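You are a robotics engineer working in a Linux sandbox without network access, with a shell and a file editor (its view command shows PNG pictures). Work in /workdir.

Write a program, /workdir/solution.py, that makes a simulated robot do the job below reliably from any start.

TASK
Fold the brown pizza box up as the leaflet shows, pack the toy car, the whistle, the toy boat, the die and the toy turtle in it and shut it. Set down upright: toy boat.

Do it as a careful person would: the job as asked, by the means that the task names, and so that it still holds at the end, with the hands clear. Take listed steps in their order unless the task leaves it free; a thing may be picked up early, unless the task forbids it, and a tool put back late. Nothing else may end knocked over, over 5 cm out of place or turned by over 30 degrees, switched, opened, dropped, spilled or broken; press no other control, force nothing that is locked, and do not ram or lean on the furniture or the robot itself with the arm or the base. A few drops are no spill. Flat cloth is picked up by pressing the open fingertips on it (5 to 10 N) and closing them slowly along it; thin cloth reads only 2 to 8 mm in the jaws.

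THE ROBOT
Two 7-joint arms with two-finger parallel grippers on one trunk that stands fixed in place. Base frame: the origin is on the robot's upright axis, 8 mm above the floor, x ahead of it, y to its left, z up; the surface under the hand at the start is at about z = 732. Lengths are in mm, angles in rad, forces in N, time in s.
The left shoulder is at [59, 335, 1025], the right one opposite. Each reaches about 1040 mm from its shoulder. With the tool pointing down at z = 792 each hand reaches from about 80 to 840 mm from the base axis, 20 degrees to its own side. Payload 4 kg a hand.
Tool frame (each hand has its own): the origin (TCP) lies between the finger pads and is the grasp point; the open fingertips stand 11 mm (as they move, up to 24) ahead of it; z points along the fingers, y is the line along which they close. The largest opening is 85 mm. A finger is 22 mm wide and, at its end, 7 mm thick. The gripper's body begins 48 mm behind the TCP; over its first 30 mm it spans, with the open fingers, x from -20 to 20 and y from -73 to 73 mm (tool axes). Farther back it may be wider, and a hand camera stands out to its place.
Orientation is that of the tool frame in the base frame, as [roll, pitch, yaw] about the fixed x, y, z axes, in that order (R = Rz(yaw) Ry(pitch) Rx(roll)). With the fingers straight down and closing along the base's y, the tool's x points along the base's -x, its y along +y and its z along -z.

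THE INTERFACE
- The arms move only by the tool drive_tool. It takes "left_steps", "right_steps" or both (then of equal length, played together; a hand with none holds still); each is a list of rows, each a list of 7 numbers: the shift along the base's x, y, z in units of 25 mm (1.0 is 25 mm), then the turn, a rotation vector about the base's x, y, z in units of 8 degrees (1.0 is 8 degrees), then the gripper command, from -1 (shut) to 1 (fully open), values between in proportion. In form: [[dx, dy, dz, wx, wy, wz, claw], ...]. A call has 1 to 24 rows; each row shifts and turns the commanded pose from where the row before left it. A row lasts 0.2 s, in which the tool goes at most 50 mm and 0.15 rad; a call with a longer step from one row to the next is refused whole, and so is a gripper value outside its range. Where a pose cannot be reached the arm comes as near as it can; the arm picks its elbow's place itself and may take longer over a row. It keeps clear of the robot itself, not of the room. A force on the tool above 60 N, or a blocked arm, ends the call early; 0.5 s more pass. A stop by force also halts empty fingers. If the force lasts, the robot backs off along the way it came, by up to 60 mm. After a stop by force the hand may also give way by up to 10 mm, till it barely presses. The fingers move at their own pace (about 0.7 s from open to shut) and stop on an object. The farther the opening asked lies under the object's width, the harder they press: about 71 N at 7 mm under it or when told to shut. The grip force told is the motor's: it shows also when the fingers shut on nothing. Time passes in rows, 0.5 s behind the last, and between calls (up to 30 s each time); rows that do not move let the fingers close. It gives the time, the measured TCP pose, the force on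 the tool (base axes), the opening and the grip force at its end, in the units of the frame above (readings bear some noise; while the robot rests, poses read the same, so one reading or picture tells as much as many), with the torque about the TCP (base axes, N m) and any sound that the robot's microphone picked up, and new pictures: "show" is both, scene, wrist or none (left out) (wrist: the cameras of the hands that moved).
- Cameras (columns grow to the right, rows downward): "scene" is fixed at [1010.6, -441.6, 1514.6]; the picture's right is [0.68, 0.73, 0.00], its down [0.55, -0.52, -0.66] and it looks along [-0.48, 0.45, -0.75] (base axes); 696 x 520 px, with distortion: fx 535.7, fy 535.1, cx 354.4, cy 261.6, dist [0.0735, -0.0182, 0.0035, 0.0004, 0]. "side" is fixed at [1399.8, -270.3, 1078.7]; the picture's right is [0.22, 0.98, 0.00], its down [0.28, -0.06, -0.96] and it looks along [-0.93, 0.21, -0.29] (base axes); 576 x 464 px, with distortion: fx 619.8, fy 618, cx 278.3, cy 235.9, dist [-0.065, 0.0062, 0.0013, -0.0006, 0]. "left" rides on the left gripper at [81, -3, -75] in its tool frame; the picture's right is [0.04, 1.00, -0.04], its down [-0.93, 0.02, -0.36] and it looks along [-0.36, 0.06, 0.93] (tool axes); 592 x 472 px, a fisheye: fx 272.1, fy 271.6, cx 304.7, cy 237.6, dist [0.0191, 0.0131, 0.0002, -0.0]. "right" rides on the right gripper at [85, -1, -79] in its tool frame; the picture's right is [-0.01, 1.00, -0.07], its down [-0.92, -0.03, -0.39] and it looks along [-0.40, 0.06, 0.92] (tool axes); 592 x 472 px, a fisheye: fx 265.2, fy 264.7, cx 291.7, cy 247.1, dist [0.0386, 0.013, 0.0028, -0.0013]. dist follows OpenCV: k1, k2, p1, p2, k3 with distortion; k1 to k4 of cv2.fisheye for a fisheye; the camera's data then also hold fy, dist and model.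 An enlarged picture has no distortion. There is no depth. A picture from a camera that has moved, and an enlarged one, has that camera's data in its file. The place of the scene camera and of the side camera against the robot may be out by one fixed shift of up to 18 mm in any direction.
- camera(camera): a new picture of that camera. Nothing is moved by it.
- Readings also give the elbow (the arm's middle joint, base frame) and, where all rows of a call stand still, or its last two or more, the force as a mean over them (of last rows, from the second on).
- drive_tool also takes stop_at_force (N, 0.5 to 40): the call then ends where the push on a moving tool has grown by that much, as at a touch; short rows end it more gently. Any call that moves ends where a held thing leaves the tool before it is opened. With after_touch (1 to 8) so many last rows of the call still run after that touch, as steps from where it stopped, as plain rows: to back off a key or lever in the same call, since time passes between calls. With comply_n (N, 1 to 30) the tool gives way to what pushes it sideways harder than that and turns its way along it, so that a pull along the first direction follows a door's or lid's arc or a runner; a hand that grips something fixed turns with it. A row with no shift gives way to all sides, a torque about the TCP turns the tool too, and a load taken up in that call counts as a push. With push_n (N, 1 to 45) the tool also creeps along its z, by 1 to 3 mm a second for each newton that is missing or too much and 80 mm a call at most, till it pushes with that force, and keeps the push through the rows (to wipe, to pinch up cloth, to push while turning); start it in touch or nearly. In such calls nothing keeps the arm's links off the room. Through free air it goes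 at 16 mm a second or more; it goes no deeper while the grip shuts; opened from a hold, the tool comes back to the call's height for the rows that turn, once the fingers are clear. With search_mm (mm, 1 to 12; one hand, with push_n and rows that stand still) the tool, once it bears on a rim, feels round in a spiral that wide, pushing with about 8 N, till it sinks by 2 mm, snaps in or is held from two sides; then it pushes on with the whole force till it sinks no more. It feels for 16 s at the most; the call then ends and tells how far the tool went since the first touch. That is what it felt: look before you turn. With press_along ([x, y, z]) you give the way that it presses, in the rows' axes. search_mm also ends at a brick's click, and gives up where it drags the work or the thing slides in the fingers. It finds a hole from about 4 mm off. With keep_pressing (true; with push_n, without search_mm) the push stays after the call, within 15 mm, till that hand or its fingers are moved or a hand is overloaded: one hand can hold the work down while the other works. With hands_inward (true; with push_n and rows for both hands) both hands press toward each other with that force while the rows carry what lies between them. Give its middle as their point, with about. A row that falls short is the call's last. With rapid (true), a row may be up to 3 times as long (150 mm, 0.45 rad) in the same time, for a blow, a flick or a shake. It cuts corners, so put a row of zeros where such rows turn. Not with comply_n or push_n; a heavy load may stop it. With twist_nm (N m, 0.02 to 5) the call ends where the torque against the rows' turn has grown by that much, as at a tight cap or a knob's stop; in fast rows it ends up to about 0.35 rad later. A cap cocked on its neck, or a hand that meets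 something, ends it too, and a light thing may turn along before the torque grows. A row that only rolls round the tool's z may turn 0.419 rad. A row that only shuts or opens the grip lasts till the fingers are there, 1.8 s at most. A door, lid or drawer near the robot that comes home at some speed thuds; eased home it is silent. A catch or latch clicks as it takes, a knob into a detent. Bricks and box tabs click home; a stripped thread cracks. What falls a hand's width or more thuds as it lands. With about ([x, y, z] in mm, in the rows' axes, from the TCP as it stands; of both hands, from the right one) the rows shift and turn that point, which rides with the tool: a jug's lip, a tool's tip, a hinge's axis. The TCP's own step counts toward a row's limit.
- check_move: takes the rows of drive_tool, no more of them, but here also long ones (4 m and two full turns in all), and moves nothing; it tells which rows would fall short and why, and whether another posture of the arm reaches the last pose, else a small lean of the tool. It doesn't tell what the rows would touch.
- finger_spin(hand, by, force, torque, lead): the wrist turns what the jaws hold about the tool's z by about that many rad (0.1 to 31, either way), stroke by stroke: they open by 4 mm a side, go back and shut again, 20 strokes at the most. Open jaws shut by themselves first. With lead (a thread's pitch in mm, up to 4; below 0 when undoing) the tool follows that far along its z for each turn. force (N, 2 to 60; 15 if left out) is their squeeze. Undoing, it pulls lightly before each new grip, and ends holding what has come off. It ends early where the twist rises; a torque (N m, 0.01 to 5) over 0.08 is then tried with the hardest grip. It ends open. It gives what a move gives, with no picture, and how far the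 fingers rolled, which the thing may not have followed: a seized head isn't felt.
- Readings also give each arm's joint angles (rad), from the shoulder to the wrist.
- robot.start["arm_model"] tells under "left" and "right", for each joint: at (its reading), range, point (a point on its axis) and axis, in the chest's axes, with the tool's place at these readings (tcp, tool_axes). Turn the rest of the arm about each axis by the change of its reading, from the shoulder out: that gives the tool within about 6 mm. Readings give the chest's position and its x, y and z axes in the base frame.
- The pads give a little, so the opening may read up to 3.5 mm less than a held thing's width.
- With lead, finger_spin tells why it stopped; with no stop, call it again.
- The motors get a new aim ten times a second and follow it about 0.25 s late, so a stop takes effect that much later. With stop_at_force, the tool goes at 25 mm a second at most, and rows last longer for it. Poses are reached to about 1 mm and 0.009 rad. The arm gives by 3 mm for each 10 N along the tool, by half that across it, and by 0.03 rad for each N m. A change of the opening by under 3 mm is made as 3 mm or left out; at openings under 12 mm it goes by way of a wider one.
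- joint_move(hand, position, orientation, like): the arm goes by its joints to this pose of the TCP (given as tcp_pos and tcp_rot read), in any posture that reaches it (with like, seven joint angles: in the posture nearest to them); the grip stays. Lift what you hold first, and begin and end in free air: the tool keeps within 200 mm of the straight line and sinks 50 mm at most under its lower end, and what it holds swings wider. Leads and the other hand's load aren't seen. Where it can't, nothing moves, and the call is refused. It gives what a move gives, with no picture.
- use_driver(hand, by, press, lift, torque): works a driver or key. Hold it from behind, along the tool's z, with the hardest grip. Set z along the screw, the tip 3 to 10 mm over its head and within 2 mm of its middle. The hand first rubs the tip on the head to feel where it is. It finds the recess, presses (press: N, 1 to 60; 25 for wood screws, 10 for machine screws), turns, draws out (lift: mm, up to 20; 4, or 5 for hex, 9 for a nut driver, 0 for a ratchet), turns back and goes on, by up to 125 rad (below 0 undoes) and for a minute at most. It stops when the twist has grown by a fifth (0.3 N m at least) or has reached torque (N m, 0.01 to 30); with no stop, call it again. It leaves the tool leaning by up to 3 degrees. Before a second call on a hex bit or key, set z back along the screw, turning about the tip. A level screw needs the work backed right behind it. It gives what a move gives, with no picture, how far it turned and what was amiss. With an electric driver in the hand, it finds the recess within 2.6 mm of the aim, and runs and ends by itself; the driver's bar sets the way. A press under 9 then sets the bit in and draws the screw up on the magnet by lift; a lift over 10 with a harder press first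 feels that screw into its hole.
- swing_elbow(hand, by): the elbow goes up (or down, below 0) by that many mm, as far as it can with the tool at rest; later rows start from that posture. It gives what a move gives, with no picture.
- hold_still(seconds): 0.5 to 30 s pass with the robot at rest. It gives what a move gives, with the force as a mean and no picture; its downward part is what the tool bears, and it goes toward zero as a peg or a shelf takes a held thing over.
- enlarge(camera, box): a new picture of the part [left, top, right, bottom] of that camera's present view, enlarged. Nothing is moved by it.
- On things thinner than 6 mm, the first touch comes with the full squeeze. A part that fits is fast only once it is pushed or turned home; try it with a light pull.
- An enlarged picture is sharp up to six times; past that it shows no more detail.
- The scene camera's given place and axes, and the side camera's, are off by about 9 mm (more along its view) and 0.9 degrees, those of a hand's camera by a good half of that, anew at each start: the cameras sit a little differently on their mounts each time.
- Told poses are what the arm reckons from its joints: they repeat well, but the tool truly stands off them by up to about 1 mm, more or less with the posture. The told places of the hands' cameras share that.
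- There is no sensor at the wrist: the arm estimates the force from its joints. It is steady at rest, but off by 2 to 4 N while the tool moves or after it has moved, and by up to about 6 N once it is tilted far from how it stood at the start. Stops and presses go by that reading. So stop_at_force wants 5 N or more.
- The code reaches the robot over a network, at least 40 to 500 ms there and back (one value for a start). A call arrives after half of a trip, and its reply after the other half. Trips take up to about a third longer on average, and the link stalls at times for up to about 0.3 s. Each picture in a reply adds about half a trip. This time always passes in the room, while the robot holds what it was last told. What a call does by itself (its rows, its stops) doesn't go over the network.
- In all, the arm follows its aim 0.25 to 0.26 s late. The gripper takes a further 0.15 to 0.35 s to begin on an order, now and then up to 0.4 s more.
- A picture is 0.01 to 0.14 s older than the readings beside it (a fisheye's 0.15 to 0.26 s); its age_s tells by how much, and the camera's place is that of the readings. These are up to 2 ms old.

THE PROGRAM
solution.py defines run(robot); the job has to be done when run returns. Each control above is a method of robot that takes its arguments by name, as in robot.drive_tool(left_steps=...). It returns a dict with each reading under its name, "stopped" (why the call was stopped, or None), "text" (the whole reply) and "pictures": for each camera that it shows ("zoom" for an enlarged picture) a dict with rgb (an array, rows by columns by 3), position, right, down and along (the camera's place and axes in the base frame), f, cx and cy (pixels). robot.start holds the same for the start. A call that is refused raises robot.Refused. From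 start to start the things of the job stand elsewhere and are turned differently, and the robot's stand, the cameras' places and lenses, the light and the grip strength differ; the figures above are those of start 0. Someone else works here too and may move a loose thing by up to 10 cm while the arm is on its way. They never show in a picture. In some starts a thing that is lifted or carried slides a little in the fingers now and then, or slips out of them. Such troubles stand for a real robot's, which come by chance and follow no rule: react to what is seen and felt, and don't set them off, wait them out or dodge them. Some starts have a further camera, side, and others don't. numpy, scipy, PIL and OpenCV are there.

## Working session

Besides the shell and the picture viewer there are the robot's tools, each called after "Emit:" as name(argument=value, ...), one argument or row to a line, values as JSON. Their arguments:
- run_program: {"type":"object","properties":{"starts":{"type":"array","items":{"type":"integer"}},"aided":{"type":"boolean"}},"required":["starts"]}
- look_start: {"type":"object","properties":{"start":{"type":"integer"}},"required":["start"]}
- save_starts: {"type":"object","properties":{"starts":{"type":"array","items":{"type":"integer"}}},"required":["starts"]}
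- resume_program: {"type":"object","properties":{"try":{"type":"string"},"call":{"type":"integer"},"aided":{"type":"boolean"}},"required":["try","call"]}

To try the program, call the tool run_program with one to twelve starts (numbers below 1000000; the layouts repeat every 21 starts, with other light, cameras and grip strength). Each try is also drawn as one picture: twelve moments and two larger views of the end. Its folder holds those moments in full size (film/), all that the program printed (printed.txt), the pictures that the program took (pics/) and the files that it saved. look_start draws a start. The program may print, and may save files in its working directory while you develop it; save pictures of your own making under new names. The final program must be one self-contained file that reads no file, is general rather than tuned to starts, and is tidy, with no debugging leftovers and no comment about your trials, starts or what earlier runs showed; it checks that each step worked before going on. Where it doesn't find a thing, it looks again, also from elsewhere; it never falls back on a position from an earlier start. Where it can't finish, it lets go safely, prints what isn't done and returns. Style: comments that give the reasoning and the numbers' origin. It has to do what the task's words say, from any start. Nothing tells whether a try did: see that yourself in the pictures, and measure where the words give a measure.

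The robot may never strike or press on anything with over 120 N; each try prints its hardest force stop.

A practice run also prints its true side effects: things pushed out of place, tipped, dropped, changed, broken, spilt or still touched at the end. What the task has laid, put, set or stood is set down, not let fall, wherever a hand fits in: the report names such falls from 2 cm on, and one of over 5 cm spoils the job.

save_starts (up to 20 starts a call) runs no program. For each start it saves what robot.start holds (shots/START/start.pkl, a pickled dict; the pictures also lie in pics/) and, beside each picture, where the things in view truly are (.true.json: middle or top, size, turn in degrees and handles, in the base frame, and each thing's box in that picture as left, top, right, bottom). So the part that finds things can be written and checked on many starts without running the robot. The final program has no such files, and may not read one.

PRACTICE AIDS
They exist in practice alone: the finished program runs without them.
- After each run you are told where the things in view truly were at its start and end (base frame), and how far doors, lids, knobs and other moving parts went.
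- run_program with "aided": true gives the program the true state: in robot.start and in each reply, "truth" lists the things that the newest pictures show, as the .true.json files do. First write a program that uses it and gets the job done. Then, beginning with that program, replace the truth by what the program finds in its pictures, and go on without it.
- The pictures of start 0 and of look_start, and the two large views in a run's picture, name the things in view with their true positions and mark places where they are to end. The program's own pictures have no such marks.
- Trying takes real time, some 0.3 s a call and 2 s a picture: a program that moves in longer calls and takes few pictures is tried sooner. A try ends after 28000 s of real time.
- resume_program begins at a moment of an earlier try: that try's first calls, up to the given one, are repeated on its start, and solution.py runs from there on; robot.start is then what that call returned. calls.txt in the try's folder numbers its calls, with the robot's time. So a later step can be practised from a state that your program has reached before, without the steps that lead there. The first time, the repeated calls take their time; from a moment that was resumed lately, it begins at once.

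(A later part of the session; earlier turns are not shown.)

```bash
cd /workdir; sed -n 1,330p dev/src/e_job.py
```

```text
# ---------------------------------------------------------------------------------------
# The job. A step writes its route as a function of what is free to choose (mostly how the
# hand leans), and the arm model picks from the choices.

FINGER = 11   # half a finger's width: its narrow faces lie so far from the tool's axis

# The creases' angles once the front wall is locked.
LOCKED = {'front': 90, 'rim': 83, 'inner': 97} | dict.fromkeys(
    itertools.product(('side', 'front ear', 'back ear'), (1, -1)), 89.5)


class Job:
    def __init__(self, robot):
        self.arms = Arms(robot)
        self.eyes = Eyes(robot, self.arms)
        self.holds = {}   # for a hand that holds something: how, and the pose in which it took hold
        self.place = None   # where the box stands for the work on its lid
        self.pressed_home = False
        self.troubles, self.again = (Failed, robot.Refused), False

    @property
    def box(self):
        return self.eyes.box

    def own_side(self, hand):
        """The sign of the box's x on this hand's side, and the way out there."""
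        side = 1 if (self.box.x[1] > 0) == (hand == 'left') else -1
        return side, side * self.box.x

    def near(self):
        """The way along the box that leads towards the robot."""
        return -self.box.y * np.sign(self.box.y[0])

    def things(self, but=None):
        """What a hand keeps clear of. The table counts as 6 mm lower and the box's base not at
        all, since the fingers have to come near them."""
        table = self.box(0, 0, -56), np.eye(3), vec(2000, 2000, 50)
        toys = [toy.block() for name, toy in self.eyes.toys.items() if name != but]
        return Blocks([table] + self.box.blocks()[1:] + toys)

    def start(self, hand, route, *choices, crowded=False):
        """Go to the start of the best route among all combinations of the choices. Crowded means
        that the left arm will come over the box's middle while this one stays."""
        routes = itertools.starmap(route, itertools.product(*choices))
        self.arms.left_needs = self.box.origin[1] - 180 if crowded else None
        return self.arms.prepare(hand, routes, self.things())

    def approach(self, go, *how, **more):
        """Go to a box that no hand holds, and go anew if it has been moved meanwhile."""
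        for _ in range(4):
            was, legs = self.box, go(*how, **more)
            self.eyes.look()
            if was.shift_to(self.box) < 5:
                return legs
        raise Failed('the box does not stay where it is')

    def hover(self, hand, tip, cameras):
        """Wait at a place with the fingers shut and down, or leaned as far as the reach wants."""
        home = unit((self.arms.chains[hand].shoulder - tip) * (1, 1, 0))
        self.start(hand, lambda lean, camera: [[(tip, leaned(upright(camera), home, lean), 0)]],
                   (0, 12, 24, 36, 48), cameras)

    def stand_aside(self, hand):
        side, out = self.own_side(hand)
        self.hover(hand, self.box(side * 165, 0, 130) + 40 * self.near(), [out])

    def park(self, hand, farther=0):
        """Leave the table to the other hand. The left one waits above the leaflet's top."""
        if hand == 'left':
            self.hover(hand, vec(400, self.box.origin[1] + 360 + farther, self.box.origin[2] + 320), [Y, X])
        else:
            self.hover(hand, vec(450, self.box.origin[1] - 330, self.box.origin[2] + 250), [-Y, X])
        self.arms.unwind(hand)

    def draw_back(self, hand, opening=None):
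        """Open the fingers if asked, then draw them straight back."""
        if opening:
            self.arms.grip(hand, opening)
        self.arms.shift(hand, -70 * self.arms.pose(hand)[1][:, 2], step=20)

    def let_go(self, hand):
        """End a hold. A press is undone the way it was made, or the pads drag the box along. What
        has been lifted is first set down, as level and as low as it was taken."""
        if hand not in self.holds:
            return
        (how, taken), (tip, axes, opening) = self.holds.pop(hand), self.arms.pose(hand)
        if 'press' in how:
            self.arms.follow(hand, [taken, shifted(taken, 5 * Z)], step=12)
            return self.draw_back(hand)
        if tip[2] > taken[0][2] + 3 and self.arms.opening(hand) > 1:
            level = turn(Z, tilt_and_yaw(axes)[1] - tilt_and_yaw(taken[1])[1]) @ taken[1]
            self.arms.follow(hand, [(vec(*tip[:2], taken[0][2]), level, opening)], 5, carrying=True, stop_at_force=12)
        self.draw_back(hand, self.arms.opening(hand) + 12)

    def pinch(self, hand, thinnest, thickest, what, pose=None):
        """Shut the fingers and see that something of the right thickness is between them. The pose
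        is where they are to end on a thick thing."""
        self.arms.follow(hand, [pose or opened(self.arms.pose(hand), 0)] * 2, carrying=True)
        if not thinnest < self.arms.opening(hand) < thickest:
            raise Failed(f'the {hand} hand did not get hold of {what}')

    def clear_hands(self):
        """Get both hands out of whatever they were at, the one that holds the box last. If an arm
        has met something, that may have been the leaflet."""
        arms = self.arms
        if not arms.leaflet:
            return
        for hand in sorted(HANDS, key=lambda either: either in self.holds):
            if hand in self.holds:
                self.let_go(hand)
            elif self.things().distance(arms.tip(hand)[None])[0] < 45:
                pinching = arms.opening(hand) > arms.pose(hand)[2] + 1
                self.draw_back(hand, min(85, arms.opening(hand) + 16) if pinching else None)
        for hand in sorted(HANDS, key=lambda either: -arms.tip(either)[2]):
            self.park(hand)
        if arms.knocked:
            self.eyes.check_leaflet()
            arms.knocked = False

    def repeat(self, done, step, *how):
        """Do a step till it is seen to be done. After a miss the hands get out of the way, which
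        also gives a second look from elsewhere before the step is tried again."""
        for self.again in [False] + 4 * [True]:
            try:
                if self.again:
                    self.clear_hands()
                    if done():
                        return
                step(*how)
                if done():
                    return
                raise Failed('it did not come out right')
            except self.troubles as trouble:
                why = str(trouble)
                log('RETRY', step.__name__, how, why, trace(trouble))  #DEV
        raise Failed(why)

    def fold(self, name, usual, least, step, *how):
        """Repeat a step till a crease, left alone, rests at the least angle or more. After two
        looks and a second go, the 5 degrees by which the measure may be off are let pass."""
        limits = itertools.chain([least, least], itertools.repeat(least - 5))

        def done():
            self.eyes.look({name: usual})
            return self.box.folds[name] >= next(limits)

        self.repeat(done, step, *how)

    # --- Finding the work ---------------------------------------------------------------

    def survey(self):
        """Find blank, leaflet and toys, and learn how the cameras sit on their mounts: a hand
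        turned half round sees the blank off by as much the other way."""
        arms, eyes = self.arms, self.eyes
        if self.again and not arms.leaflet:
            arms.shift('right', vec(0, -60, 40))
        eyes.first_look()
        for hand in HANDS:
            arms.shift(hand, Z * max(0, self.box.origin[2] + 320 - arms.tip(hand)[2]))
        self.park('left')
        eyes.keep_view('scene')
        side, out = self.own_side('right')
        for way in (-1, 1):
            self.hover('right', self.box(-way * side * 55, 20, 190) + way * 40 * self.near(), [way * out])
            eyes.keep_view('right')
        eyes.calibrate()
        self.hover('right', self.box(0, 0, 26), [out])
        if not arms.shift('right', -44 * Z, 4, stop_at_force=6):
            raise Failed('the table is not where the pictures show it')
        table = arms.tip('right')[2] - CARD
        self.draw_back('right')
        self.stand_aside('right')
        self.hover('left', self.box(-side * 50, 0, 190) + 50 * self.near(), [-out])
        eyes.keep_view('left')
        eyes.calibrate(table)

    def look_down(self, x=0):
        self.park('left')
        self.hover('right', self.box.origin + (x, 45, 230), [-Y, X])

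    def missing(self, names):
        """Look for toys, if need be also from above the box and beyond its ends. Gives those that
        do not show."""
        missing = self.eyes.find_toys(names)
        for x in (0, 150, -150):
            if missing:
                self.look_down(x)
                missing = self.eyes.find_toys(missing)
        for name in missing:
            self.eyes.toys.pop(name, None)
        return missing

    def find_toy(self, name):
        if self.missing([name]):
            raise Failed(f'the {name} is not to be seen')

    def find_work(self):
        self.repeat(lambda: self.eyes.calibrated, self.survey)
        for name in TOYS:
            if name not in self.eyes.toys:
                self.find_toy(name)

    # --- Sides and ears -----------------------------------------------------------------

    def press_base(self, hand, how):
        """Pin the base to the table with the shut fingers, leaning out of the other hand's way.

        The arm is a spring of about 1.7 N/mm, so the depth asked for sets the force: 28 N near
        the middle against the push on a side's edge, 16 N farther out for the ears. Pressed down,
        the arm also pushes away from the robot, by a quarter of that.
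        """
        if self.holds.get(hand, [None])[0] == how:
            return
        for either in HANDS:
            self.let_go(either)
        self.stand_aside(OTHER[hand])
        x, depth = {'firm press': (15, 16), 'light press': (45, 8)}[how]

        def route(lean):
            box, (side, out) = self.box, self.own_side(hand)
            axes = leaned(leaned(upright(out), out, 25), self.near(), lean)
            return [[(box(side * x, 0, z), axes, 0) for z in (70, 12)],
                    [(box(side * x, 0, 6 - depth) - X * depth / 4, axes, 0)]]

        down, press = self.approach(self.start, hand, route, (0, 10, 20))
        self.arms.follow(hand, down[1:])
        self.holds[hand] = how, shifted(down[1], -5 * Z)
        self.arms.follow(hand, [shifted(down[1], -5 * Z)] + press, step=6)
        if self.arms.force(hand)[2] < depth / 2:
            raise Failed(f'the {hand} hand does not bear on the base')
        was = self.box
        self.eyes.look()
        if was.shift_to(self.box) > 20:
            raise Failed('the box has moved')

    def hold_side(self, hand, y, then):
        """Take hold of a standing side, with the camera away from the front wall. The function
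        then makes the box's further way from the pose of that hold; this way is returned."""
        for either in HANDS:
            self.let_go(either)
        self.stand_aside(OTHER[hand])

        def route(lean):
            box, (side, _) = self.box, self.own_side(hand)
            grip = box(side * HALF, y, 14), leaned(upright(box.y), box.y, lean), 36
            return [[shifted(grip, 56 * Z + 2 * side * box.x)], [grip], then(grip)]

        leans = (10, 18, 0, -8) if self.box.y[0] < 0 else (0, -8, -16)
        _, down, way = self.approach(self.start, hand, route, leans)
        self.arms.follow(hand, down, step=15)
        self.pinch(hand, 1, 6, 'the side')
        self.holds[hand] = 'side', down[0]
        return way

    def carried(self, pose, origin, yaw, pitch=0, pivot=0):
        """The pose of a hand that holds the box, once it has taken the box to that place and
        raised the lid's end by the pitch, about the line y = pivot."""
        goal = Box(origin, yaw)
        tip, axes = goal(*self.box.local(pose[0])), goal.axes @ self.box.axes.T @ pose[1]
        tilt, middle = turn(goal.x, pitch), goal(0, pivot, 0)
        return middle + tilt @ (tip - middle), tilt @ axes, 0

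    def places_beside(self, hand, box):
        """Where along a flat side the upright hand reaches, with no toy under its fingers and its
        camera clear of the leaflet."""
        side, _ = self.own_side(hand)
        toys = Blocks([self.eyes.leaflet] + [toy.block() for toy in self.eyes.toys.values()])
        places = []
        for y in (0, 20, -20, 40, -40):
            fingers = np.array([box(side * (SIDE_EDGE + x), y + along, 5)
                                for x in (5, 16, 27, 34) for along in (-28, -14, 0, 14, 28)])
            wrist, camera = box(side * (SIDE_EDGE + 5), y, 333), box(side * (SIDE_EDGE + 105), y, 105)
            if (toys.distance(fingers).min() > 5 and toys.distance(camera[None]) > 40
                    and np.linalg.norm(wrist - self.arms.chains[hand].shoulder) < 715):
                places.append(y)
        return places

    def make_room(self):
        """Slide the blank by its right side, if a toy lies too close to the left one or the far
        ears are a long reach. It goes no farther right than where that side lay, and so stays on
        the table."""
        box = self.box
        toys = np.array([toy.foot for toy in self.eyes.toys.values()])
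        room = np.minimum(32, Blocks(box.blocks()).distance(toys) - 1)

        # Where the wrists will be for the ears and the front wall, and how far they reach with ease.
        wrists = [('left', 110, 110, 345, 760), ('left', 110, -110, 345, 760), ('right', 110, 110, 345, 700),
                  ('right', 110, -110, 345, 700), ('right', 335, -85, 250, 715)]

        def slid(move, part=1):
            return Box(box.origin + move * (part, part, 0), box.yaw + move[2] * part, box.folds)

        def cost(move):
            reaches = [np.linalg.norm(slid(move)(self.own_side(hand)[0] * x, y, z) - self.arms.chains[hand].shoulder)
                       - easy for hand, x, y, z, easy in wrists]
            return 3 * np.maximum(0, reaches).sum() + np.linalg.norm(move * (1, 2, 2)) + 30 * move.any()

        moves = itertools.product(range(-100, 26, 25), (0, -12, -24, -36), range(-32, 33, 8))
        for move in sorted(map(np.array, moves), key=cost):
            way = [slid(move, part) for part in (0.2, 0.4, 0.6, 0.8, 1)]
            if all(self.places_beside('left', there) for there in way[-2:]) and all(
                    (Blocks(there.blocks()).distance(toys) > room).all() for there in way):
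                break
        else:
            raise Failed('there is no room beside the left side')
        log('   plan room', move, 'score 20 cpu 0')  #DEV
        if move.any():
            slide = self.hold_side('right', 0, lambda grip: [self.carried(grip, at.origin, at.yaw) for at in way])
            self.arms.follow('right', slide, step=12, carrying=True)
            self.eyes.box = way[-1]
            self.let_go('right')

    def fold_side(self, hand, top):
        """Raise a flat side from the table and bend it over to the top angle.

        No finger fits under card that lies flat. So the narrow faces of both open fingers are
        pressed on its cut edge, 13 mm deep (about 20 N), and one of them rises with the edge by
        friction. 7 mm up, the other one slips under it, and from there on nothing can slide off.
        """
        self.eyes.find_toys(TOYS)
        if hand == 'left':
            self.make_room()
        self.press_base(OTHER[hand], 'firm press')
        box, (side, out), gap = self.box, self.own_side(hand), 40
        top += 6 * (box.folds['side', side] > 60)   # it has sprung back too far once

        def route(y):
            def on_edge(x_first, z_first, x_second, z_second):
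                apart = (x_first - x_second) * out + (z_first - z_second) * Z
                across = unit(apart + np.sqrt((gap + 4) ** 2 - apart @ apart) * upright(out)[:, 1])
```

```bash
cd /workdir; sed -n 330,680p dev/src/e_job.py
```

```text
                across = unit(apart + np.sqrt((gap + 4) ** 2 - apart @ apart) * upright(out)[:, 1])
                camera = unit(np.cross(Z, across))
                middle = box(side * (SIDE_EDGE + (x_first + x_second) / 2), y, (z_first + z_second) / 2)
                return middle + FINGER * camera, np.stack([camera, across, np.cross(camera, across)], 1), gap

            def on_face(fold, opening=gap):
                c, s = cos_sin(fold)
                axes = leaned(upright(out), out, np.clip((fold - 60) / 3, 0, 20))
                touch = box(side * (HALF + 28 * c + 1.5 * s), y, 1.5 + 28 * s - 1.5 * c)
                return touch + FINGER * axes[:, 0], axes, opening

            back = [on_face(fold, gap + 6) for fold in (top, 120, 90)]
            return [[on_edge(7, 55, 11, 55), on_edge(7, 8, 11, 8)],
                    [on_edge(7, -2, 11, -2), on_edge(-13, -2, -7, -2)],
                    [on_edge(-13, 7, -7, 0), on_edge(-13, 7, -13, 0), on_edge(-7, 7, -13, 0)],
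                    [on_edge(-9, 13, -15, 13), on_edge(-19, 18, -19, 18)],
                    [on_face(fold) for fold in np.linspace(75, top, 8)],
                    back + [shifted(back[-1], 25 * out + z * Z) for z in (12, 45)]]

        down, press, pry, under, over, away = self.start(hand, route, self.places_beside(hand, box))
        for way, step in ((down[1:], 40), (press, 4), (pry, 2), (under, 3), (over, 6)):
            self.arms.follow(hand, way, step)
        self.arms.wait(10)   # a crease that is held bent springs back some 12 degrees less
        self.arms.follow(hand, away, step=15)

    def fold_ear(self, hand, end, top):
        """Sweep an ear round its crease with the shut fingers, 36 mm out from it."""
        self.press_base(OTHER[hand], 'light press')
        box, (side, out) = self.box, self.own_side(hand)
        name = ('back ear' if end > 0 else 'front ear'), side
        top += 6 * (box.folds[name] > 60)
        up, inward = towards(out, Z, 82), towards(Z, -out, 82)

        def route(camera, lean):
            axes = leaned(leaned(upright(towards(out, self.near(), camera)), out, 10), unit(self.near() + out), lean)

            def on_ear(fold):
                along, face = towards(end * box.y, inward, fold), towards(-inward, end * box.y, fold)
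                finger = abs(face @ axes[:, :2]) @ (FINGER, 7.5) + max(0, 25 * face @ axes[:, 2])
                return box(side * HALF, end * EAR, 1.5) + 14 * up + 36 * along + (1.5 + finger) * face, axes, 0

            first = on_ear(min(-30, box.folds[name] - 14))
            return [[shifted(first, 55 * up)],
                    [first] + [on_ear(fold) for fold in np.linspace(0, top, 12)],
                    [on_ear(fold) for fold in (130, 105, 80, 55)] + [shifted(on_ear(55), 55 * up)]]

        _, sweep, away = self.start(hand, route, (0, -55), (0, 8, 16, 24))
        self.arms.follow(hand, sweep, step=20)
        self.arms.wait(3 if end > 0 else 1)
        self.arms.follow(hand, away, step=30)

    def square_side(self, hand):
        """Folding its ears pulls a side open by some degrees; a push to square takes that back."""
        self.press_base(OTHER[hand], 'light press')
        box, (side, out) = self.box, self.own_side(hand)

        def route(lean):
            axes = leaned(upright(out), self.near(), lean)
            return [[(box(side * x, -50, z), axes, 0)
                     for x, z in ((115, 70), (115, 25), (92, 25), (115, 25), (115, 70))]]

        way, = self.start(hand, route, (0, 10, 20))
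        self.arms.follow(hand, way[1:], step=20)

    def fold_sides(self):
        for hand, top in (('right', 161), ('left', 157)):
            self.fold(('side', self.own_side(hand)[0]), 85, 78, self.fold_side, hand, top)

    def fold_ears(self):
        """A back ear under some 80 degrees would prop the back wall open."""
        for hand in HANDS:
            side, _ = self.own_side(hand)
            self.box.folds['side', side] -= 5
            self.fold(('back ear', side), 89, 80, self.fold_ear, hand, 1, 160)
            self.fold(('front ear', side), 83, 72, self.fold_ear, hand, -1, 155)
        self.fold(('side', side), 86, 80, self.square_side, 'right')

    # --- The front wall -----------------------------------------------------------------

    def roll_front(self):
        """Raise the front wall, roll the inner wall over the ears and press its tabs home.

        The left hand holds its side and tips the blank up on the lid's end, so that the right
        fingers, leaned to make a ramp, get under the front panel. They push it upright and its
        upper half over; then they open astride the wall and pinch the two layers together. The
        pinch is low, as the tabs jam on the base if the inner wall is pushed near its top.
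        """
        arms, hand = self.arms, 'right'
        if self.again:
            self.square_side(hand)
        tipped = self.hold_side('left', 30, lambda grip: [
            self.carried(grip, self.box.origin, self.box.yaw, -pitch, 308) for pitch in np.arange(0, 8, 1.5)])
        self.eyes.look({('side', self.own_side('left')[0]): 90})
        box, (side, out) = self.box, self.own_side(hand)

        def on_inner(fold, reach=26):
            """y and z of a point on the inner wall's face. Three quarters of its fold are at
            the rim's first crease, till that is square."""
            (rim_c, rim_s), (c, s) = cos_sin(min(90, 0.75 * fold)), cos_sin(fold)
            return vec(-HALF + RIM * rim_s + reach * s - 1.5 * c, 1.5 + WALL + RIM * rim_c + reach * c + 1.5 * s)

        def finger_at(y, z, opening=0, lean=0):
            """The pose with the inner finger's tip there."""
            c, s = cos_sin(lean)
            return (box(side * 44, y - c * opening / 2, z + s * opening / 2),
                    leaned(leaned(upright(out), out, 7), box.y, lean), opening)

        rolling = [on_inner(fold, np.interp(fold, (105, 150), (26, 31))) for fold in range(105, 151, 5)]
        together = ([finger_at(y, z, y + 83.5, -6 * (i < 2)) for i, (y, z) in enumerate(rolling)]
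                    + [finger_at(opening - 83, 8, opening) for opening in (28, 24, 20, 16, 12)])
        shut = finger_at(FRONT, 8)
        twist = [(shut[0], turn(Z, 38 * side) @ shut[1], 0), shut]

        def from_flat(skew):
            way = towards(out, self.near(), skew)
            lean = 6 * (skew > 20 and self.near() @ box.y > 0)

            def ramp(x, y, z):
                return box(side * x, y, z) - self.near() * 20 * cos_sin(skew)[1], leaned(upright(way), way, 45), 0

            lifting = [ramp(66, -HALF - 9 - 75 * c, max(12, 72 * s - 25.5))
                       for c, s in map(cos_sin, range(38, 87, 8))]
            astride = ([finger_at(*on_inner(100), opening, 12) for opening in range(0, 45, 4)]
                       + [finger_at(*on_inner(100), 44, less) for less in (6, 0, -6)])
            return [[ramp(115, -155, 70), ramp(105, -155, 12)],
                    [ramp(66, -155, 12)],
                    lifting + [ramp(66, -98, 74), finger_at(*on_inner(0) - (11, 2), 0, lean)],
                    [finger_at(*on_inner(fold) - (7.5, 2), 0, lean) for fold in (20, 40, 60)]
                    + [finger_at(*on_inner(80), 0, 6)] + astride,
                    together + twist]

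        def from_half_rolled(lean):
            """Creases that have been folded once are too soft to pull the wall upright. So the
            fingers come open and askew, the outer one 15 mm lower, and that one pushes the wall."""
            axes = leaned(leaned(upright(towards(out, box.y, 35)), out, 25), box.y, lean)
            way = [(box(side * 44, y, z), axes, 64) for y, z in ((-145, 100), (-145, 41), (-80, 41), (-64, 35))]
            return [way[:2], way[2:], together + twist]

        if box.folds['inner']:
            down, over, _ = self.start(hand, from_half_rolled, (0, 6, -6))
            arms.follow(hand, down[1:], step=15)
        else:
            down, under, up, over, _ = self.start(hand, from_flat, (0, 15, -15, 24, -25))
            arms.follow(hand, down[1:])
            arms.follow('left', tipped[1:], carrying=True)
            arms.follow(hand, under, step=10)
            arms.follow('left', tipped[-2::-1], carrying=True)
            arms.follow(hand, up, step=10)
            self.eyes.look({'front': 88})
            if self.box.folds['front'] < 60:
                raise Failed('the front wall has not come up')
        arms.clicks = 0
        self.box.folds.update(rim=45, inner=42)
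        arms.follow(hand, over, step=5)
        arms.follow(hand, together + [shut], step=4)
        if arms.grip(hand, 0) > 11:
            arms.follow(hand, twist)   # a weak grip stalls; twisted, the pads wedge the layers together
        self.pinch(hand, 7, 12, 'both layers of the front wall')
        self.draw_back(hand, 30)
        arms.follow(hand, [finger_at(FRONT, 78), finger_at(FRONT, 52)])
        for depth in (10, 16, 22):   # 17 to 37 N on the wall's top
            if arms.clicks < 2:
                arms.follow(hand, [finger_at(FRONT, 45 - depth)], step=4)
        arms.follow(hand, [finger_at(FRONT, 95)], step=12)
        self.let_go('left')

    def front_stands(self):
        """Tabs that have not clicked home let the wall spring back to half its angles."""
        if self.arms.clicks < 2:
            self.eyes.look({'front': 50})
            if abs(self.box.folds['front'] - 90) > 6 or not self.again:
                return False
        folds = self.box.folds
        self.box.folds = folds | LOCKED
        self.eyes.look({'front': 90})
        stands = abs(self.box.folds['front'] - 90) <= 10
        self.box.folds = folds | (LOCKED if stands else {'front': 50})
        return stands

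    def fold_front(self):
        self.repeat(self.front_stands, self.roll_front)

    # --- Back wall, flap and wings ------------------------------------------------------

    def lid_is_flat(self):
        """Once it has been raised upright, it rests at about 40 degrees."""
        return self.box.folds['back'] < 27

    def along_lid(self, rise):
        return towards(self.box.y, Z, rise)

    def under_lid(self, hand, rise, lean, camera, reach=130, opening=85):
        """The pose that bears the straight lid, risen so far, on one finger under its wing's
        edge. The other finger is then in front of it, ready to pinch."""
        side, out = self.own_side(hand)
        (c, s), (lean_c, lean_s) = cos_sin(rise), cos_sin(lean)
        x = np.interp(lean, (25, 35), (106, 100))
        below = ((110 - x) * lean_c + FINGER) / lean_s
        return (self.box(side * x, HALF + reach * c + 1.5 * s - opening / 2, 1.5 + reach * s - below),
                leaned(upright(camera * out), out, lean), opening)

    def lifting_legs(self, hand, lean, camera, first, reach=160):
        """Legs that come in beside the lid, go under it where it has risen to the first angle,
        and raise it upright. A low lid is taken far out, to stay above the toys."""
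        out = self.own_side(hand)[1]
        up = [self.under_lid(hand, rise, lean, camera, np.interp(rise, (30, 70), (reach, 130)))
              for rise in np.linspace(first, 92, 10)]
        return [[shifted(up[0], 28 * out + z * Z) for z in (60, 0)], up[:1], up[1:]]

    def hold_front(self, hand, x=50, leans=(25, 15, 35)):
        """Take over the hold on the front wall, leaning out of the other hand's way."""
        def route(lean, camera):
            box, (side, out) = self.box, self.own_side(hand)
            axes = leaned(upright(camera * out), out, lean)
            return [[(box(side * x, FRONT, z), axes, 36)] for z in (80, 10 + lean / 2)]

        if hand not in self.holds:
            _, down = self.approach(self.start, hand, route, leans, (1, -1), crowded=True)
            self.arms.follow(hand, down, step=20)
            self.pinch(hand, 7, 12, 'the front wall')
            self.holds[hand] = 'front', down[0]
        self.let_go(OTHER[hand])

    def settle(self, hand):
        """Work on the lid rolls the box by a few degrees in the hand that holds it. Loosened
        for a moment, that hand lets it lie flat again."""
        self.arms.grip(hand, 22)
        self.pinch(hand, 7, 12, 'the front wall')

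    def work_place(self):
        """Where to stand the box for the rest: near where it is and clear of the toys, far enough
        out for the arms to work on the lid, and near enough to reach the front wall."""
        box = self.box
        toys = np.reshape([toy.foot for toy in self.eyes.toys.values() if not box.over_base(toy.foot)], (-1, 3))
        best = 590 - abs(box.origin[1] + 80) / 5

        def cost(place):
            gaps = np.linalg.norm(np.maximum(0, abs(toys - place)[:, :2] - 83), axis=1)
            return (abs(place[0] - best) + abs(place[1] - box.origin[1] + 10) / 2
                    + 5 * np.maximum(0, 55 - gaps).sum())

        return min((vec(best + x, box.origin[1] + y, box.origin[2])
                    for x in range(-60, 11, 10) for y in (0, -10, -20, -30)), key=cost)

    def turn_round(self):
        """Take the box by its front wall and turn its lid towards the robot: the arms do not reach
        over a lid that stands on the far side. It turns clockwise, away from the leaflet. While the
        lid is flat, the box is lifted and tipped to clear the toys. Returns the way that sets it down."""
        self.park('left')
        if self.place is None:
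            self.eyes.find_toys(TOYS)
            self.place = Box(self.work_place(), 90)
        place, flat = self.place, self.lid_is_flat()

        def route(lean, first_pitch, swerve):
            box = self.box
            spin = (place.yaw - box.yaw + 250) % 360 - 250
            grip = box(-40, FRONT, 22), leaned(upright(-box.x), -box.x, lean), 36

            def at(part, lift):
                middle = box.origin + (place.origin - box.origin) * part - swerve * np.sin(np.pi * part) * (X + Y / 2)
                return self.carried(grip, middle + 32 * flat * lift * Z, box.yaw + spin * part,
                                    flat * lift * (first_pitch + (8 - first_pitch) * part), -HALF)

            return [[shifted(grip, 60 * Z)], [grip],
                    [at(0, 0.3), at(0, 0.7)] + [at(part, 1) for part in np.linspace(0, 1, 3 + int(abs(spin) / 7))],
                    [at(1, lift) for lift in (0.7, 0.4, 0.2, 0.1, 0)]]

        choices = ([25], (8, 3), (0, 40, 80, 120, 160)) if flat else ((10, 0, 25), [0], [0])
        _, down, around, set_down = self.approach(self.start, 'right', route, *choices, crowded=flat)
        self.arms.follow('right', down, step=20)
        self.pinch('right', 7, 12, 'the front wall')
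        self.holds['right'] = 'front', down[0]
        self.arms.follow('right', around, step=20, carrying=True)
        self.eyes.move_box(self.box, Box(place.origin, place.yaw, self.box.folds))
        return set_down

    def stand_box(self, yaw=90):
        """Stand the box at the work place, turned so, unless it is there already."""
        self.place = Box(self.place.origin, yaw)
        if self.box.shift_to(self.place) > 35:
            self.clear_hands()
            self.arms.follow('right', self.turn_round(), carrying=True)
            self.let_go('right')
            self.eyes.look()

    def fold_flap(self, hand):
        """Raise the lid, which folds the back wall; then pinch the flap and twist it over. The
        lid is lowered meanwhile, so that the wrist need not turn so far. A lid that is still flat
        is laid on the finger, as the box is set down from its turn. It is borne near the box: that
        loads the back wall's crease 1.6 times as much as the lid's own, so it gives way first."""
        set_down = None
        if self.lid_is_flat():
            set_down = self.turn_round()
            self.box.folds['back'] = 25
        else:
            self.stand_box()
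            self.hold_front(OTHER[hand], 40)
        arms, box, (side, out) = self.arms, self.box, self.own_side(hand)

        def route(lean, lowest, camera):
            def on_flap(rise, fold, opening=0):
                along = self.along_lid(rise + fold)
                return (box(side * 25, HALF, 1.5) + (WALL + LID) * self.along_lid(rise) + 15 * along,
                        coming_from(towards(along, out, 20), camera * out), opening)

            legs = self.lifting_legs(hand, lean, camera, *((33, 125) if set_down else (30, 160)))
            axes = legs[1][0][1]
            onto = ([self.under_lid(hand, 90, lean, camera, opening=gap) for gap in (70, 55, 40, 30, 20)]
                    + [(box(side * x, HALF - 8.5, z), axes, 20) for x, z in ((90, 160), (62, 188), (48, 206))]
                    + [shifted(on_flap(90, 0, gap), -box.y * (gap - 3) / 2) for gap in (20, 12, 6)])
            free = on_flap(50, 70, 50)
            return legs + [onto, [on_flap(90, 0)],
                           [on_flap(90 + (lowest - 90) * part, 125 * part) for part in np.linspace(0.07, 1, 14)],
                           [on_flap(lowest + (50 - lowest) * part ** 2, 125 - 55 * part) for part in np.linspace(0.2, 1, 6)]
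                           + [free, free, shifted(free, -50 * free[1][:, 2])]]

        beside, under, up, onto, grip, twist, away = self.start(hand, route, (38, 31, 25), (40, 30, 20), (-1, 1))
        arms.follow(hand, beside[1:])
        arms.follow(hand, under, step=10)
        if set_down:
            arms.follow(OTHER[hand], set_down, carrying=True)
        arms.follow(hand, up, step=15)
        arms.follow(hand, onto + grip, step=12)
        self.pinch(hand, 1, 6, 'the flap')
        arms.follow(hand, twist, step=15)
        arms.follow(hand, away, step=20)
        box.folds['back'] = 38
        self.settle(OTHER[hand])

    def twist_wing(self, hand):
        """Raise the lid, pinch a wing and twist it in. The finger inside stops it near 120
        degrees, which leaves it about half folded."""
        self.stand_box()
        self.hold_front(OTHER[hand])
        arms, box, (side, out) = self.arms, self.box, self.own_side(hand)

        def route(lean, lowest, camera):
            def on_wing(rise, fold, opening=0):
                along = towards(out, self.along_lid(rise + 90), fold)
                return (box(side * WING, HALF, 1.5) + 122 * self.along_lid(rise) + 19 * along,
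                        coming_from(towards(self.along_lid(rise), along, 45), camera * along), opening)

            free = on_wing(52, 58, 30)
            return self.lifting_legs(hand, lean, camera, min(32, box.folds['back'] - 8)) + [
                [shifted(on_wing(90, 0, gap), -box.y * (gap - 3) / 2) for gap in (85, 70, 55, 40, 30, 20, 12, 6)],
                [on_wing(90, 0)],
                [on_wing(90 + (lowest - 90) * part, 118 * part) for part in np.linspace(0.07, 1, 14)],
                [on_wing(lowest + (52 - lowest) * part, 118 - 60 * part) for part in np.linspace(0.15, 1, 7)]
                + [free, free, shifted(free, -55 * free[1][:, 2])]]
```

```bash
cd /workdir; cat dev/src/c_arms.py
```

```text
# ---------------------------------------------------------------------------------------
# The arms. A pose is (point between the fingertips, tool axes, opening).

DOWN = np.diag([-1.0, 1, -1])   # the tool's axes with the fingers straight down

# Balls that cover gripper, camera and wrist (tool x, y, z, radius), and balls that cover
# the arm (weights of shoulder, elbow and wrist, radius).
HAND_BALLS = vec((0, 40, -55, 32), (0, -40, -55, 32), (0, 0, -95, 46), (0, 0, -145, 48),
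                 (0, 0, -195, 48), (0, 0, -250, 55), (-50, 0, -135, 36), (85, 0, -85, 28),
                 (55, 25, -150, 28), (55, -25, -150, 28))
ARM_BALLS = vec((0, 0, 1, 62), (0, .2, .8, 52), (0, .4, .6, 48), (0, .6, .4, 50),
                (0, .8, .2, 55), (.25, .75, 0, 60), (.5, .5, 0, 55), (0, 1, 0, 72))
RADII = np.r_[HAND_BALLS[:, 3], ARM_BALLS[:, 3]]
WRIST = 309   # from the TCP back to the middle of the wrist

# A route's margin is its least gap in mm, or its least way to a joint's limit in 0.01 rad.
# The arm model is good to about 6 mm; more than 20 is not worth searching for.
LEAST_MARGIN, GOOD_MARGIN = 4, 20


def tip_ahead(opening):
    """How far the fingertips stand ahead of the TCP: they swing on links 57 mm long."""
    return np.sqrt(57.15 ** 2 - (opening / 2 - 5.3) ** 2) - 32.8


def upright(camera):
    """Tool axes with the fingers down and the camera on the given side."""
    return np.stack([camera, np.cross(camera, Z), -Z], axis=1)


def leaned(axes, way, degrees):
    """These tool axes with the hand's body leaned over that way."""
    return turn(np.cross(Z, way), degrees) @ axes


def coming_from(back, camera):
    """Tool axes with the hand's body that way from the tips, and the camera near that side."""
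    x = unit(camera - back * (camera @ back))
    return np.stack([x, np.cross(x, back), -back], axis=1)


def tilt_and_yaw(axes):
    normal = np.cross(axes[:, 2], Z)
    sine = np.linalg.norm(normal)
    tilt = normal / max(sine, 1e-9) * np.arctan2(sine, -axes[2, 2])
    level = Rotation.from_rotvec(-tilt).as_matrix() @ axes @ DOWN
    return tilt, heading(level[:, 0])


def shifted(pose, shift):
    return pose[0] + shift, pose[1], pose[2]


def opened(pose, opening):
    return pose[0], pose[1], opening


def rows_along(start, way, step=40, turn_step=0.14, long_way=False):
    """Cut a way into rows of (TCP, axes, opening). Tilt and yaw are blended apart, so a hand
    that turns round never leans more than at either end."""
    rows = []
    for (tip0, axes0, gap0), (tip1, axes1, gap1) in zip([start] + way, way):
        (tilt0, yaw0), (tilt1, yaw1) = tilt_and_yaw(axes0), tilt_and_yaw(axes1)
        spin = wrapped(yaw1 - yaw0)
        if long_way and abs(spin) > 1:
            spin -= 360 * np.sign(spin)
        angle = (1.05 * np.hypot(np.linalg.norm(tilt1 - tilt0), np.radians(spin))
                 + 0.3 * np.linalg.norm(np.cross(tilt0, tilt1)))
        count = int(max(1, np.ceil(np.linalg.norm(tip1 - tip0) / step - 1e-6),
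                        np.ceil(angle / turn_step)))
        for part in np.arange(1, count + 1) / count:
            axes = (Rotation.from_rotvec(tilt0 + (tilt1 - tilt0) * part).as_matrix()
                    @ turn(Z, yaw0 + spin * part) @ DOWN)
            gap = gap0 + (gap1 - gap0) * part
            rows.append((tip0 + (tip1 - tip0) * part - axes[:, 2] * tip_ahead(gap), axes, gap))
    return rows


def finger_points(opening):
    """Points along the gripper's edges, in the tool frame. The pads are 38 long, 22 wide and
    7.5 thick; behind them the links spread to the gripper's body."""
    back = np.arange(0, 105, 8)
    wide = np.interp(back, (38, 48), (11, 19))
    outer = opening / 2 + np.interp(back, (32, 48, 72, 100), (7.5, 22, 48 - opening / 4, 63 - opening / 2.6))
    return np.vstack([np.stack([x * wide, y * across, tip_ahead(opening) - back], axis=1)
                      for x in (1, -1) for y in (1, -1)
                      for across in (outer, np.full(len(back), opening / 2))])


class Chain:
    """One arm's joints, to try a route out before the arm goes along it."""

    def __init__(self, model, chest, chest_axes):
        to_base = np.array(chest_axes)
        self.rest, self.limits = np.array(model['at']), np.array(model['range'])
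        self.points = model['point'] @ to_base + chest
        self.spins = np.array([unit(axis) for axis in model['axis'] @ to_base])
        self.crosses = [np.cross(np.eye(3), spin) for spin in self.spins]
        self.tcp, self.tool = model['tcp'] @ to_base + chest, (model['tool_axes'] @ to_base).T
        self.shoulder = self.points[1]

    def forward(self, joints):
        """TCP, tool axes, and each joint's point and axis."""
        axes, shift = np.eye(3), np.zeros(3)
        points, spins = np.empty((7, 3)), np.empty((7, 3))
        for i, (angle, cross) in enumerate(zip(joints - self.rest, self.crosses)):
            points[i], spins[i] = axes @ self.points[i] + shift, axes @ self.spins[i]
            axes = axes + axes @ (np.sin(angle) * cross + (1 - np.cos(angle)) * cross @ cross)
            shift = points[i] - axes @ self.points[i]
        return axes @ self.tcp + shift, axes @ self.tool, points, spins

    def step(self, joints, tcp, tool):
        """The joints after a row, and their margin. The robot moves them as little as it can."""
        for _ in range(3):
            at, axes, points, spins = self.forward(joints)
            jacobian = np.vstack([np.cross(spins, at - points).T / 1000, spins.T])
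            miss = np.r_[(tcp - at) / 1000, Rotation.from_matrix(tool @ axes.T).as_rotvec()]
            joints = joints + jacobian.T @ np.linalg.solve(
                jacobian @ jacobian.T + 1e-4 * np.eye(6), miss)
            if np.linalg.norm(miss) < 0.01:
                break
        if np.linalg.norm(miss[:3]) > 0.02:
            return joints, -100
        return joints, 100 * min(min(joints - self.limits[:, 0]), min(self.limits[:, 1] - joints))

    def swing(self, joints, third):
        """Postures, 0.35 rad apart, that swing the elbow round with the tool at rest till the
        third joint reads so much. None if a limit is in the way."""
        tcp, tool = self.forward(joints)[:2]
        postures = [joints]
        for _ in range(80):
            if abs(joints[2] - third) < 0.03:
                return postures[1:] + ([] if joints is postures[-1] else [joints])
            push = np.clip(2 * (third - joints[2]), -0.3, 0.3)
            joints, margin = self.step(joints + push * np.eye(7)[2], tcp, tool)
            if margin < 3:
                break
            if abs(joints - postures[-1]).max() > 0.35:
                postures.append(joints)
        return None

    def balls(self, joints):
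        tcp, tool, points, _ = self.forward(joints)
        return np.vstack([tcp + HAND_BALLS[:, :3] @ tool.T, ARM_BALLS[:, :3] @ points[[1, 3, 5]]])


class Arms:
    """Moves the hands. Rows count from the commanded pose, which lies deeper than the measured
    one while a hand presses, so that pose is kept here."""

    def __init__(self, robot):
        self.robot, self.reading, self.clicks = robot, robot.start, 0
        self.chains = {hand: Chain(robot.start['arm_model'][hand], robot.start['chest position'],
                                   robot.start['chest axes']) for hand in HANDS}
        self.told = {hand: (*self.measured(hand), min(85, self.opening(hand))) for hand in HANDS}
        self.leaflet, self.knocked = None, False
        self.left_needs = None   # a y that the right elbow is to stay right of, for the left arm's sake

    def take(self, reply):
        self.reading = reply
        self.clicks += sum(line.count('click') for line in reply['text'].split('\n')
                           if line.startswith('heard'))

    def measured(self, hand):
        return (vec(*self.reading[hand + '_tcp_pos']),
                Rotation.from_euler('xyz', self.reading[hand + '_tcp_rot']).as_matrix())

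    def opening(self, hand):
        return self.reading[hand + '_opening']

    def joints(self, hand):
        return vec(*self.reading[hand + '_joint angles'])

    def force(self, hand):
        return vec(*self.reading[hand + '_contact_force'])

    def tip(self, hand):
        tcp, axes = self.measured(hand)
        return tcp + axes[:, 2] * tip_ahead(self.opening(hand))

    def pose(self, hand):
        tcp, axes, opening = self.told[hand]
        return tcp + axes[:, 2] * tip_ahead(opening), axes, opening

    def balls(self, hand):
        return self.chains[hand].balls(self.joints(hand))

    def wait(self, seconds):
        self.take(self.robot.hold_still(seconds=seconds))

    def steps(self, hand, rows, carrying=False):
        """Rows as drive_tool wants them, none longer than it allows. A hand that carries is told
        to shut, whatever opening its poses have."""
        steps = []
        for tcp, axes, opening in rows:
            was_at, was_turned, _ = self.told[hand]
            shift, spin = tcp - was_at, Rotation.from_matrix(axes @ was_turned.T).as_rotvec()
            shift = shift / max(1, np.linalg.norm(shift) / 49.5)
            spin = spin / max(1, np.linalg.norm(spin) / 0.148)
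            steps.append(np.r_[shift / 25, np.degrees(spin) / 8,
                               -1 if carrying else np.clip(opening / 42.5 - 1, -1, 1)].tolist())
            self.told[hand] = (was_at + shift, Rotation.from_rotvec(spin).as_matrix() @ was_turned,
                               opening)
        return steps

    def play(self, hand, rows, carrying=False, **feel):
        """Go through the rows. Returns whether a touch that was asked for ended them."""
        other, press = OTHER[hand], None
        while rows:
            steps = {hand + '_steps': self.steps(hand, rows[:24], carrying)}
            if press:
                steps[other + '_steps'] = self.steps(other, [press] * len(rows[:24]))
            self.take(self.robot.drive_tool(**steps, **feel))
            why, text = self.reading['stopped'], self.reading['text']
            if 'out of reach' in text or 'leant' in text:
                why = 'it cannot get there'
            if not why:
                rows, press = rows[24:], None
                continue
            # Any stop takes both hands' commanded poses back to where they are.
            press = self.told[other]
            self.told = {h: (*self.measured(h), self.told[h][2]) for h in HANDS}
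            if feel and 'force' in why:
                return True
            self.knocked |= 'left the tool' not in why
            if carrying or 'left the tool' not in why:
                raise Failed(f'the {hand} hand was stopped: {why}')
            # Card that was only pushed has left the fingers: go on, with the other's press.
            rows = rows[max(1, int(re.search(r'row (\d+)', text).group(1)) - 1):]
        return False

    def follow(self, hand, way, step=40, **how):
        return self.play(hand, rows_along(self.pose(hand), list(way), step), **how)

    def shift(self, hand, shift, step=40, **how):
        return self.follow(hand, [shifted(self.pose(hand), shift)], step, **how)

    def grip(self, hand, opening):
        """Move the fingers with their tips staying level, and give the opening they get to."""
        self.follow(hand, [opened(self.pose(hand), opening)] * 2)
        return self.opening(hand)

    def change_posture(self, hand, joints):
        tcp, axes, _ = self.told[hand]
        self.take(self.robot.joint_move(hand=hand, position=tcp.tolist(), like=joints.tolist(),
                                        orientation=Rotation.from_matrix(axes).as_euler('xyz').tolist()))

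    def unwind(self, hand):
        """An arm may have its first joint turned far round and the third one back by as much, and
        would soon meet a limit. With the upper arm near upright, undoing that hardly moves the hand."""
        joints = self.joints(hand)
        if abs(joints[0]) > 1.7:
            for part in np.linspace(0.125, 1, 8):
                posture = joints - part * vec(joints[2], 2 * joints[1], joints[2], 0, 0, 0, 0)
                self.told[hand] = *self.chains[hand].forward(posture)[:2], self.told[hand][2]
                self.change_posture(hand, posture)

    def hand_margin(self, hand, rows, things, carrying=False):
        """The part of the margin that needs no joints. Arm straight and arm folded, the wrist
        is 735 and 243 from the shoulder. Things on the table are known better than the arm's
        shape, so a gap to them counts 2.5 times. Likewise the fingers may go some 20 nearer to the
        leaflet's foot than to its top. A toy that is carried reaches 26 from the tips."""
        margin = GOOD_MARGIN
        for tcp, axes, opening in rows:
            reach = np.linalg.norm(tcp - WRIST * axes[:, 2] - self.chains[hand].shoulder)
            balls, radii = tcp + HAND_BALLS[:, :3] @ axes.T, HAND_BALLS[:, 3]
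            fingers = tcp + finger_points(opening) @ axes.T
            margin = min(margin, 735 - reach, reach - 243, *(self.leaflet.distance(balls) - radii),
                         self.leaflet.distance(fingers).min() - (tcp[2] - self.leaflet.middles[0, 2]) / 12)
            if things:
                margin = min(margin, 2.5 * things.distance(fingers).min(),
                             2.5 * (things.distance(balls) - radii)[2:].min())
            if carrying:
                margin = min(margin, 2.5 * (things.distance(tcp[None] + 24 * axes[:, 2])[0] - 26))
            if margin < LEAST_MARGIN:
                break
        return margin

    def fits(self, hand, poses, things):
        rows = [(tip - axes[:, 2] * tip_ahead(opening), axes, opening) for tip, axes, opening in poses]
        return self.hand_margin(hand, rows, None) > 15 and self.hand_margin(hand, rows, things) > 7

    def arm_margin(self, hand, joints, rows, floor):
        """The margin of the joints, to the other arm and to the leaflet. The elbow is kept above
        the shoulder, where there is no furniture. Gives up under the floor."""
        chain, others, margin = self.chains[hand], self.balls(OTHER[hand]), GOOD_MARGIN
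        for tcp, axes, _ in rows:
            joints, to_limit = chain.step(joints, tcp, axes)
            balls = chain.balls(joints)
            apart = np.linalg.norm(balls[:, None] - others, axis=2) - RADII - RADII[:, None]
            margin = min(margin, to_limit, apart.min(), *(self.leaflet.distance(balls) - RADII),
                         (balls[-1, 2] - chain.shoulder[2] - 25) / 4)
            if margin < floor:
                break
        # For what comes next, the elbow had better not end up hanging over towards the other
        # arm, nor the forearm twisted far round.
        inwards = unit(np.cross(Z, balls[len(HAND_BALLS)] - chain.shoulder)) * (1 if hand == 'right' else -1)
        hanging, twisted = ((balls[-1] - chain.shoulder) @ inwards - 50) / 40, 6 * (abs(joints[4]) - 1.6)
        if hand == 'right' and self.left_needs is not None:
            hanging = max(hanging, (balls[-1, 1] - self.left_needs) / 3)
        return min(margin, GOOD_MARGIN - max(0, hanging) - max(0, twisted))

    def travels(self, hand, goal, things, carrying):
        """For either way of turning, the best of a straight way to the goal and some that rise at
        their ends, as (rows, margin, cost)."""
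        ends = self.pose(hand), goal
        low = min(tip[2] for tip, _, _ in ends)
        for long_way in (False, True):
            found = []
            for rises in ((), (50, 50), (110, 110), (180, 180), (150, 50), (50, 150)):
                way = [shifted(end, Z * max(0, low + rise - end[0][2])) for end, rise in zip(ends, rises)]
                rows = rows_along(ends[0], way + [goal], long_way=long_way)
                margin = self.hand_margin(hand, rows, things, carrying)
                found.append((rows, margin, 2 * long_way + sum(rises) / 200))
                if margin >= GOOD_MARGIN:
                    break
            yield max(found, key=lambda travel: travel[1] - travel[2])

    def prepare(self, hand, routes, things, touching=True, carrying=False):
        """Choose among routes, each a list of legs, each a list of poses; go to the first pose of
        the best and return its legs. Earlier routes are preferred. The way there keeps clear of
        the things, and so does a route that is not meant to touch them."""
        chain, joints = self.chains[hand], self.joints(hand)
        swings = [[]] + list(filter(None, (chain.swing(joints, j) for j in (0, .4, -.4, .8, -.8))))
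        best, best_score, rank = None, -np.inf, -1
        for legs in routes:
            first, *rest = itertools.chain(*legs)
            work = rows_along(first, [first] + rest, 60 if touching else 15, 0.25)
            work_margin = self.hand_margin(hand, work, None if touching else things)
            if work_margin < LEAST_MARGIN:
                continue
            rank += 1
            dislike = 3 * np.sqrt(rank)
            if GOOD_MARGIN - dislike <= best_score:
                break
            if work_margin - dislike <= best_score:
                continue
            for (rows, travel_margin, cost), (k, swing) in itertools.product(
                    self.travels(hand, first, things, carrying), enumerate(swings)):
                cost += dislike + k / 3
                floor, margin = max(LEAST_MARGIN, best_score + cost), min(work_margin, travel_margin)
                if margin > floor:
                    margin = min(margin, self.arm_margin(hand, ([joints] + swing)[-1], rows + work, floor))
                if margin > floor:
                    best, best_score = (legs, rows, swing), margin - cost
        if not best:
            raise NoWay(f'the {hand} hand has no clear way')
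        legs, rows, swing = best
        for posture in swing:
            self.change_posture(hand, posture)
        self.play(hand, rows, carrying)
        self.score = best_score, rank, len(rows), len(swing)  #DEV
        return legs
```

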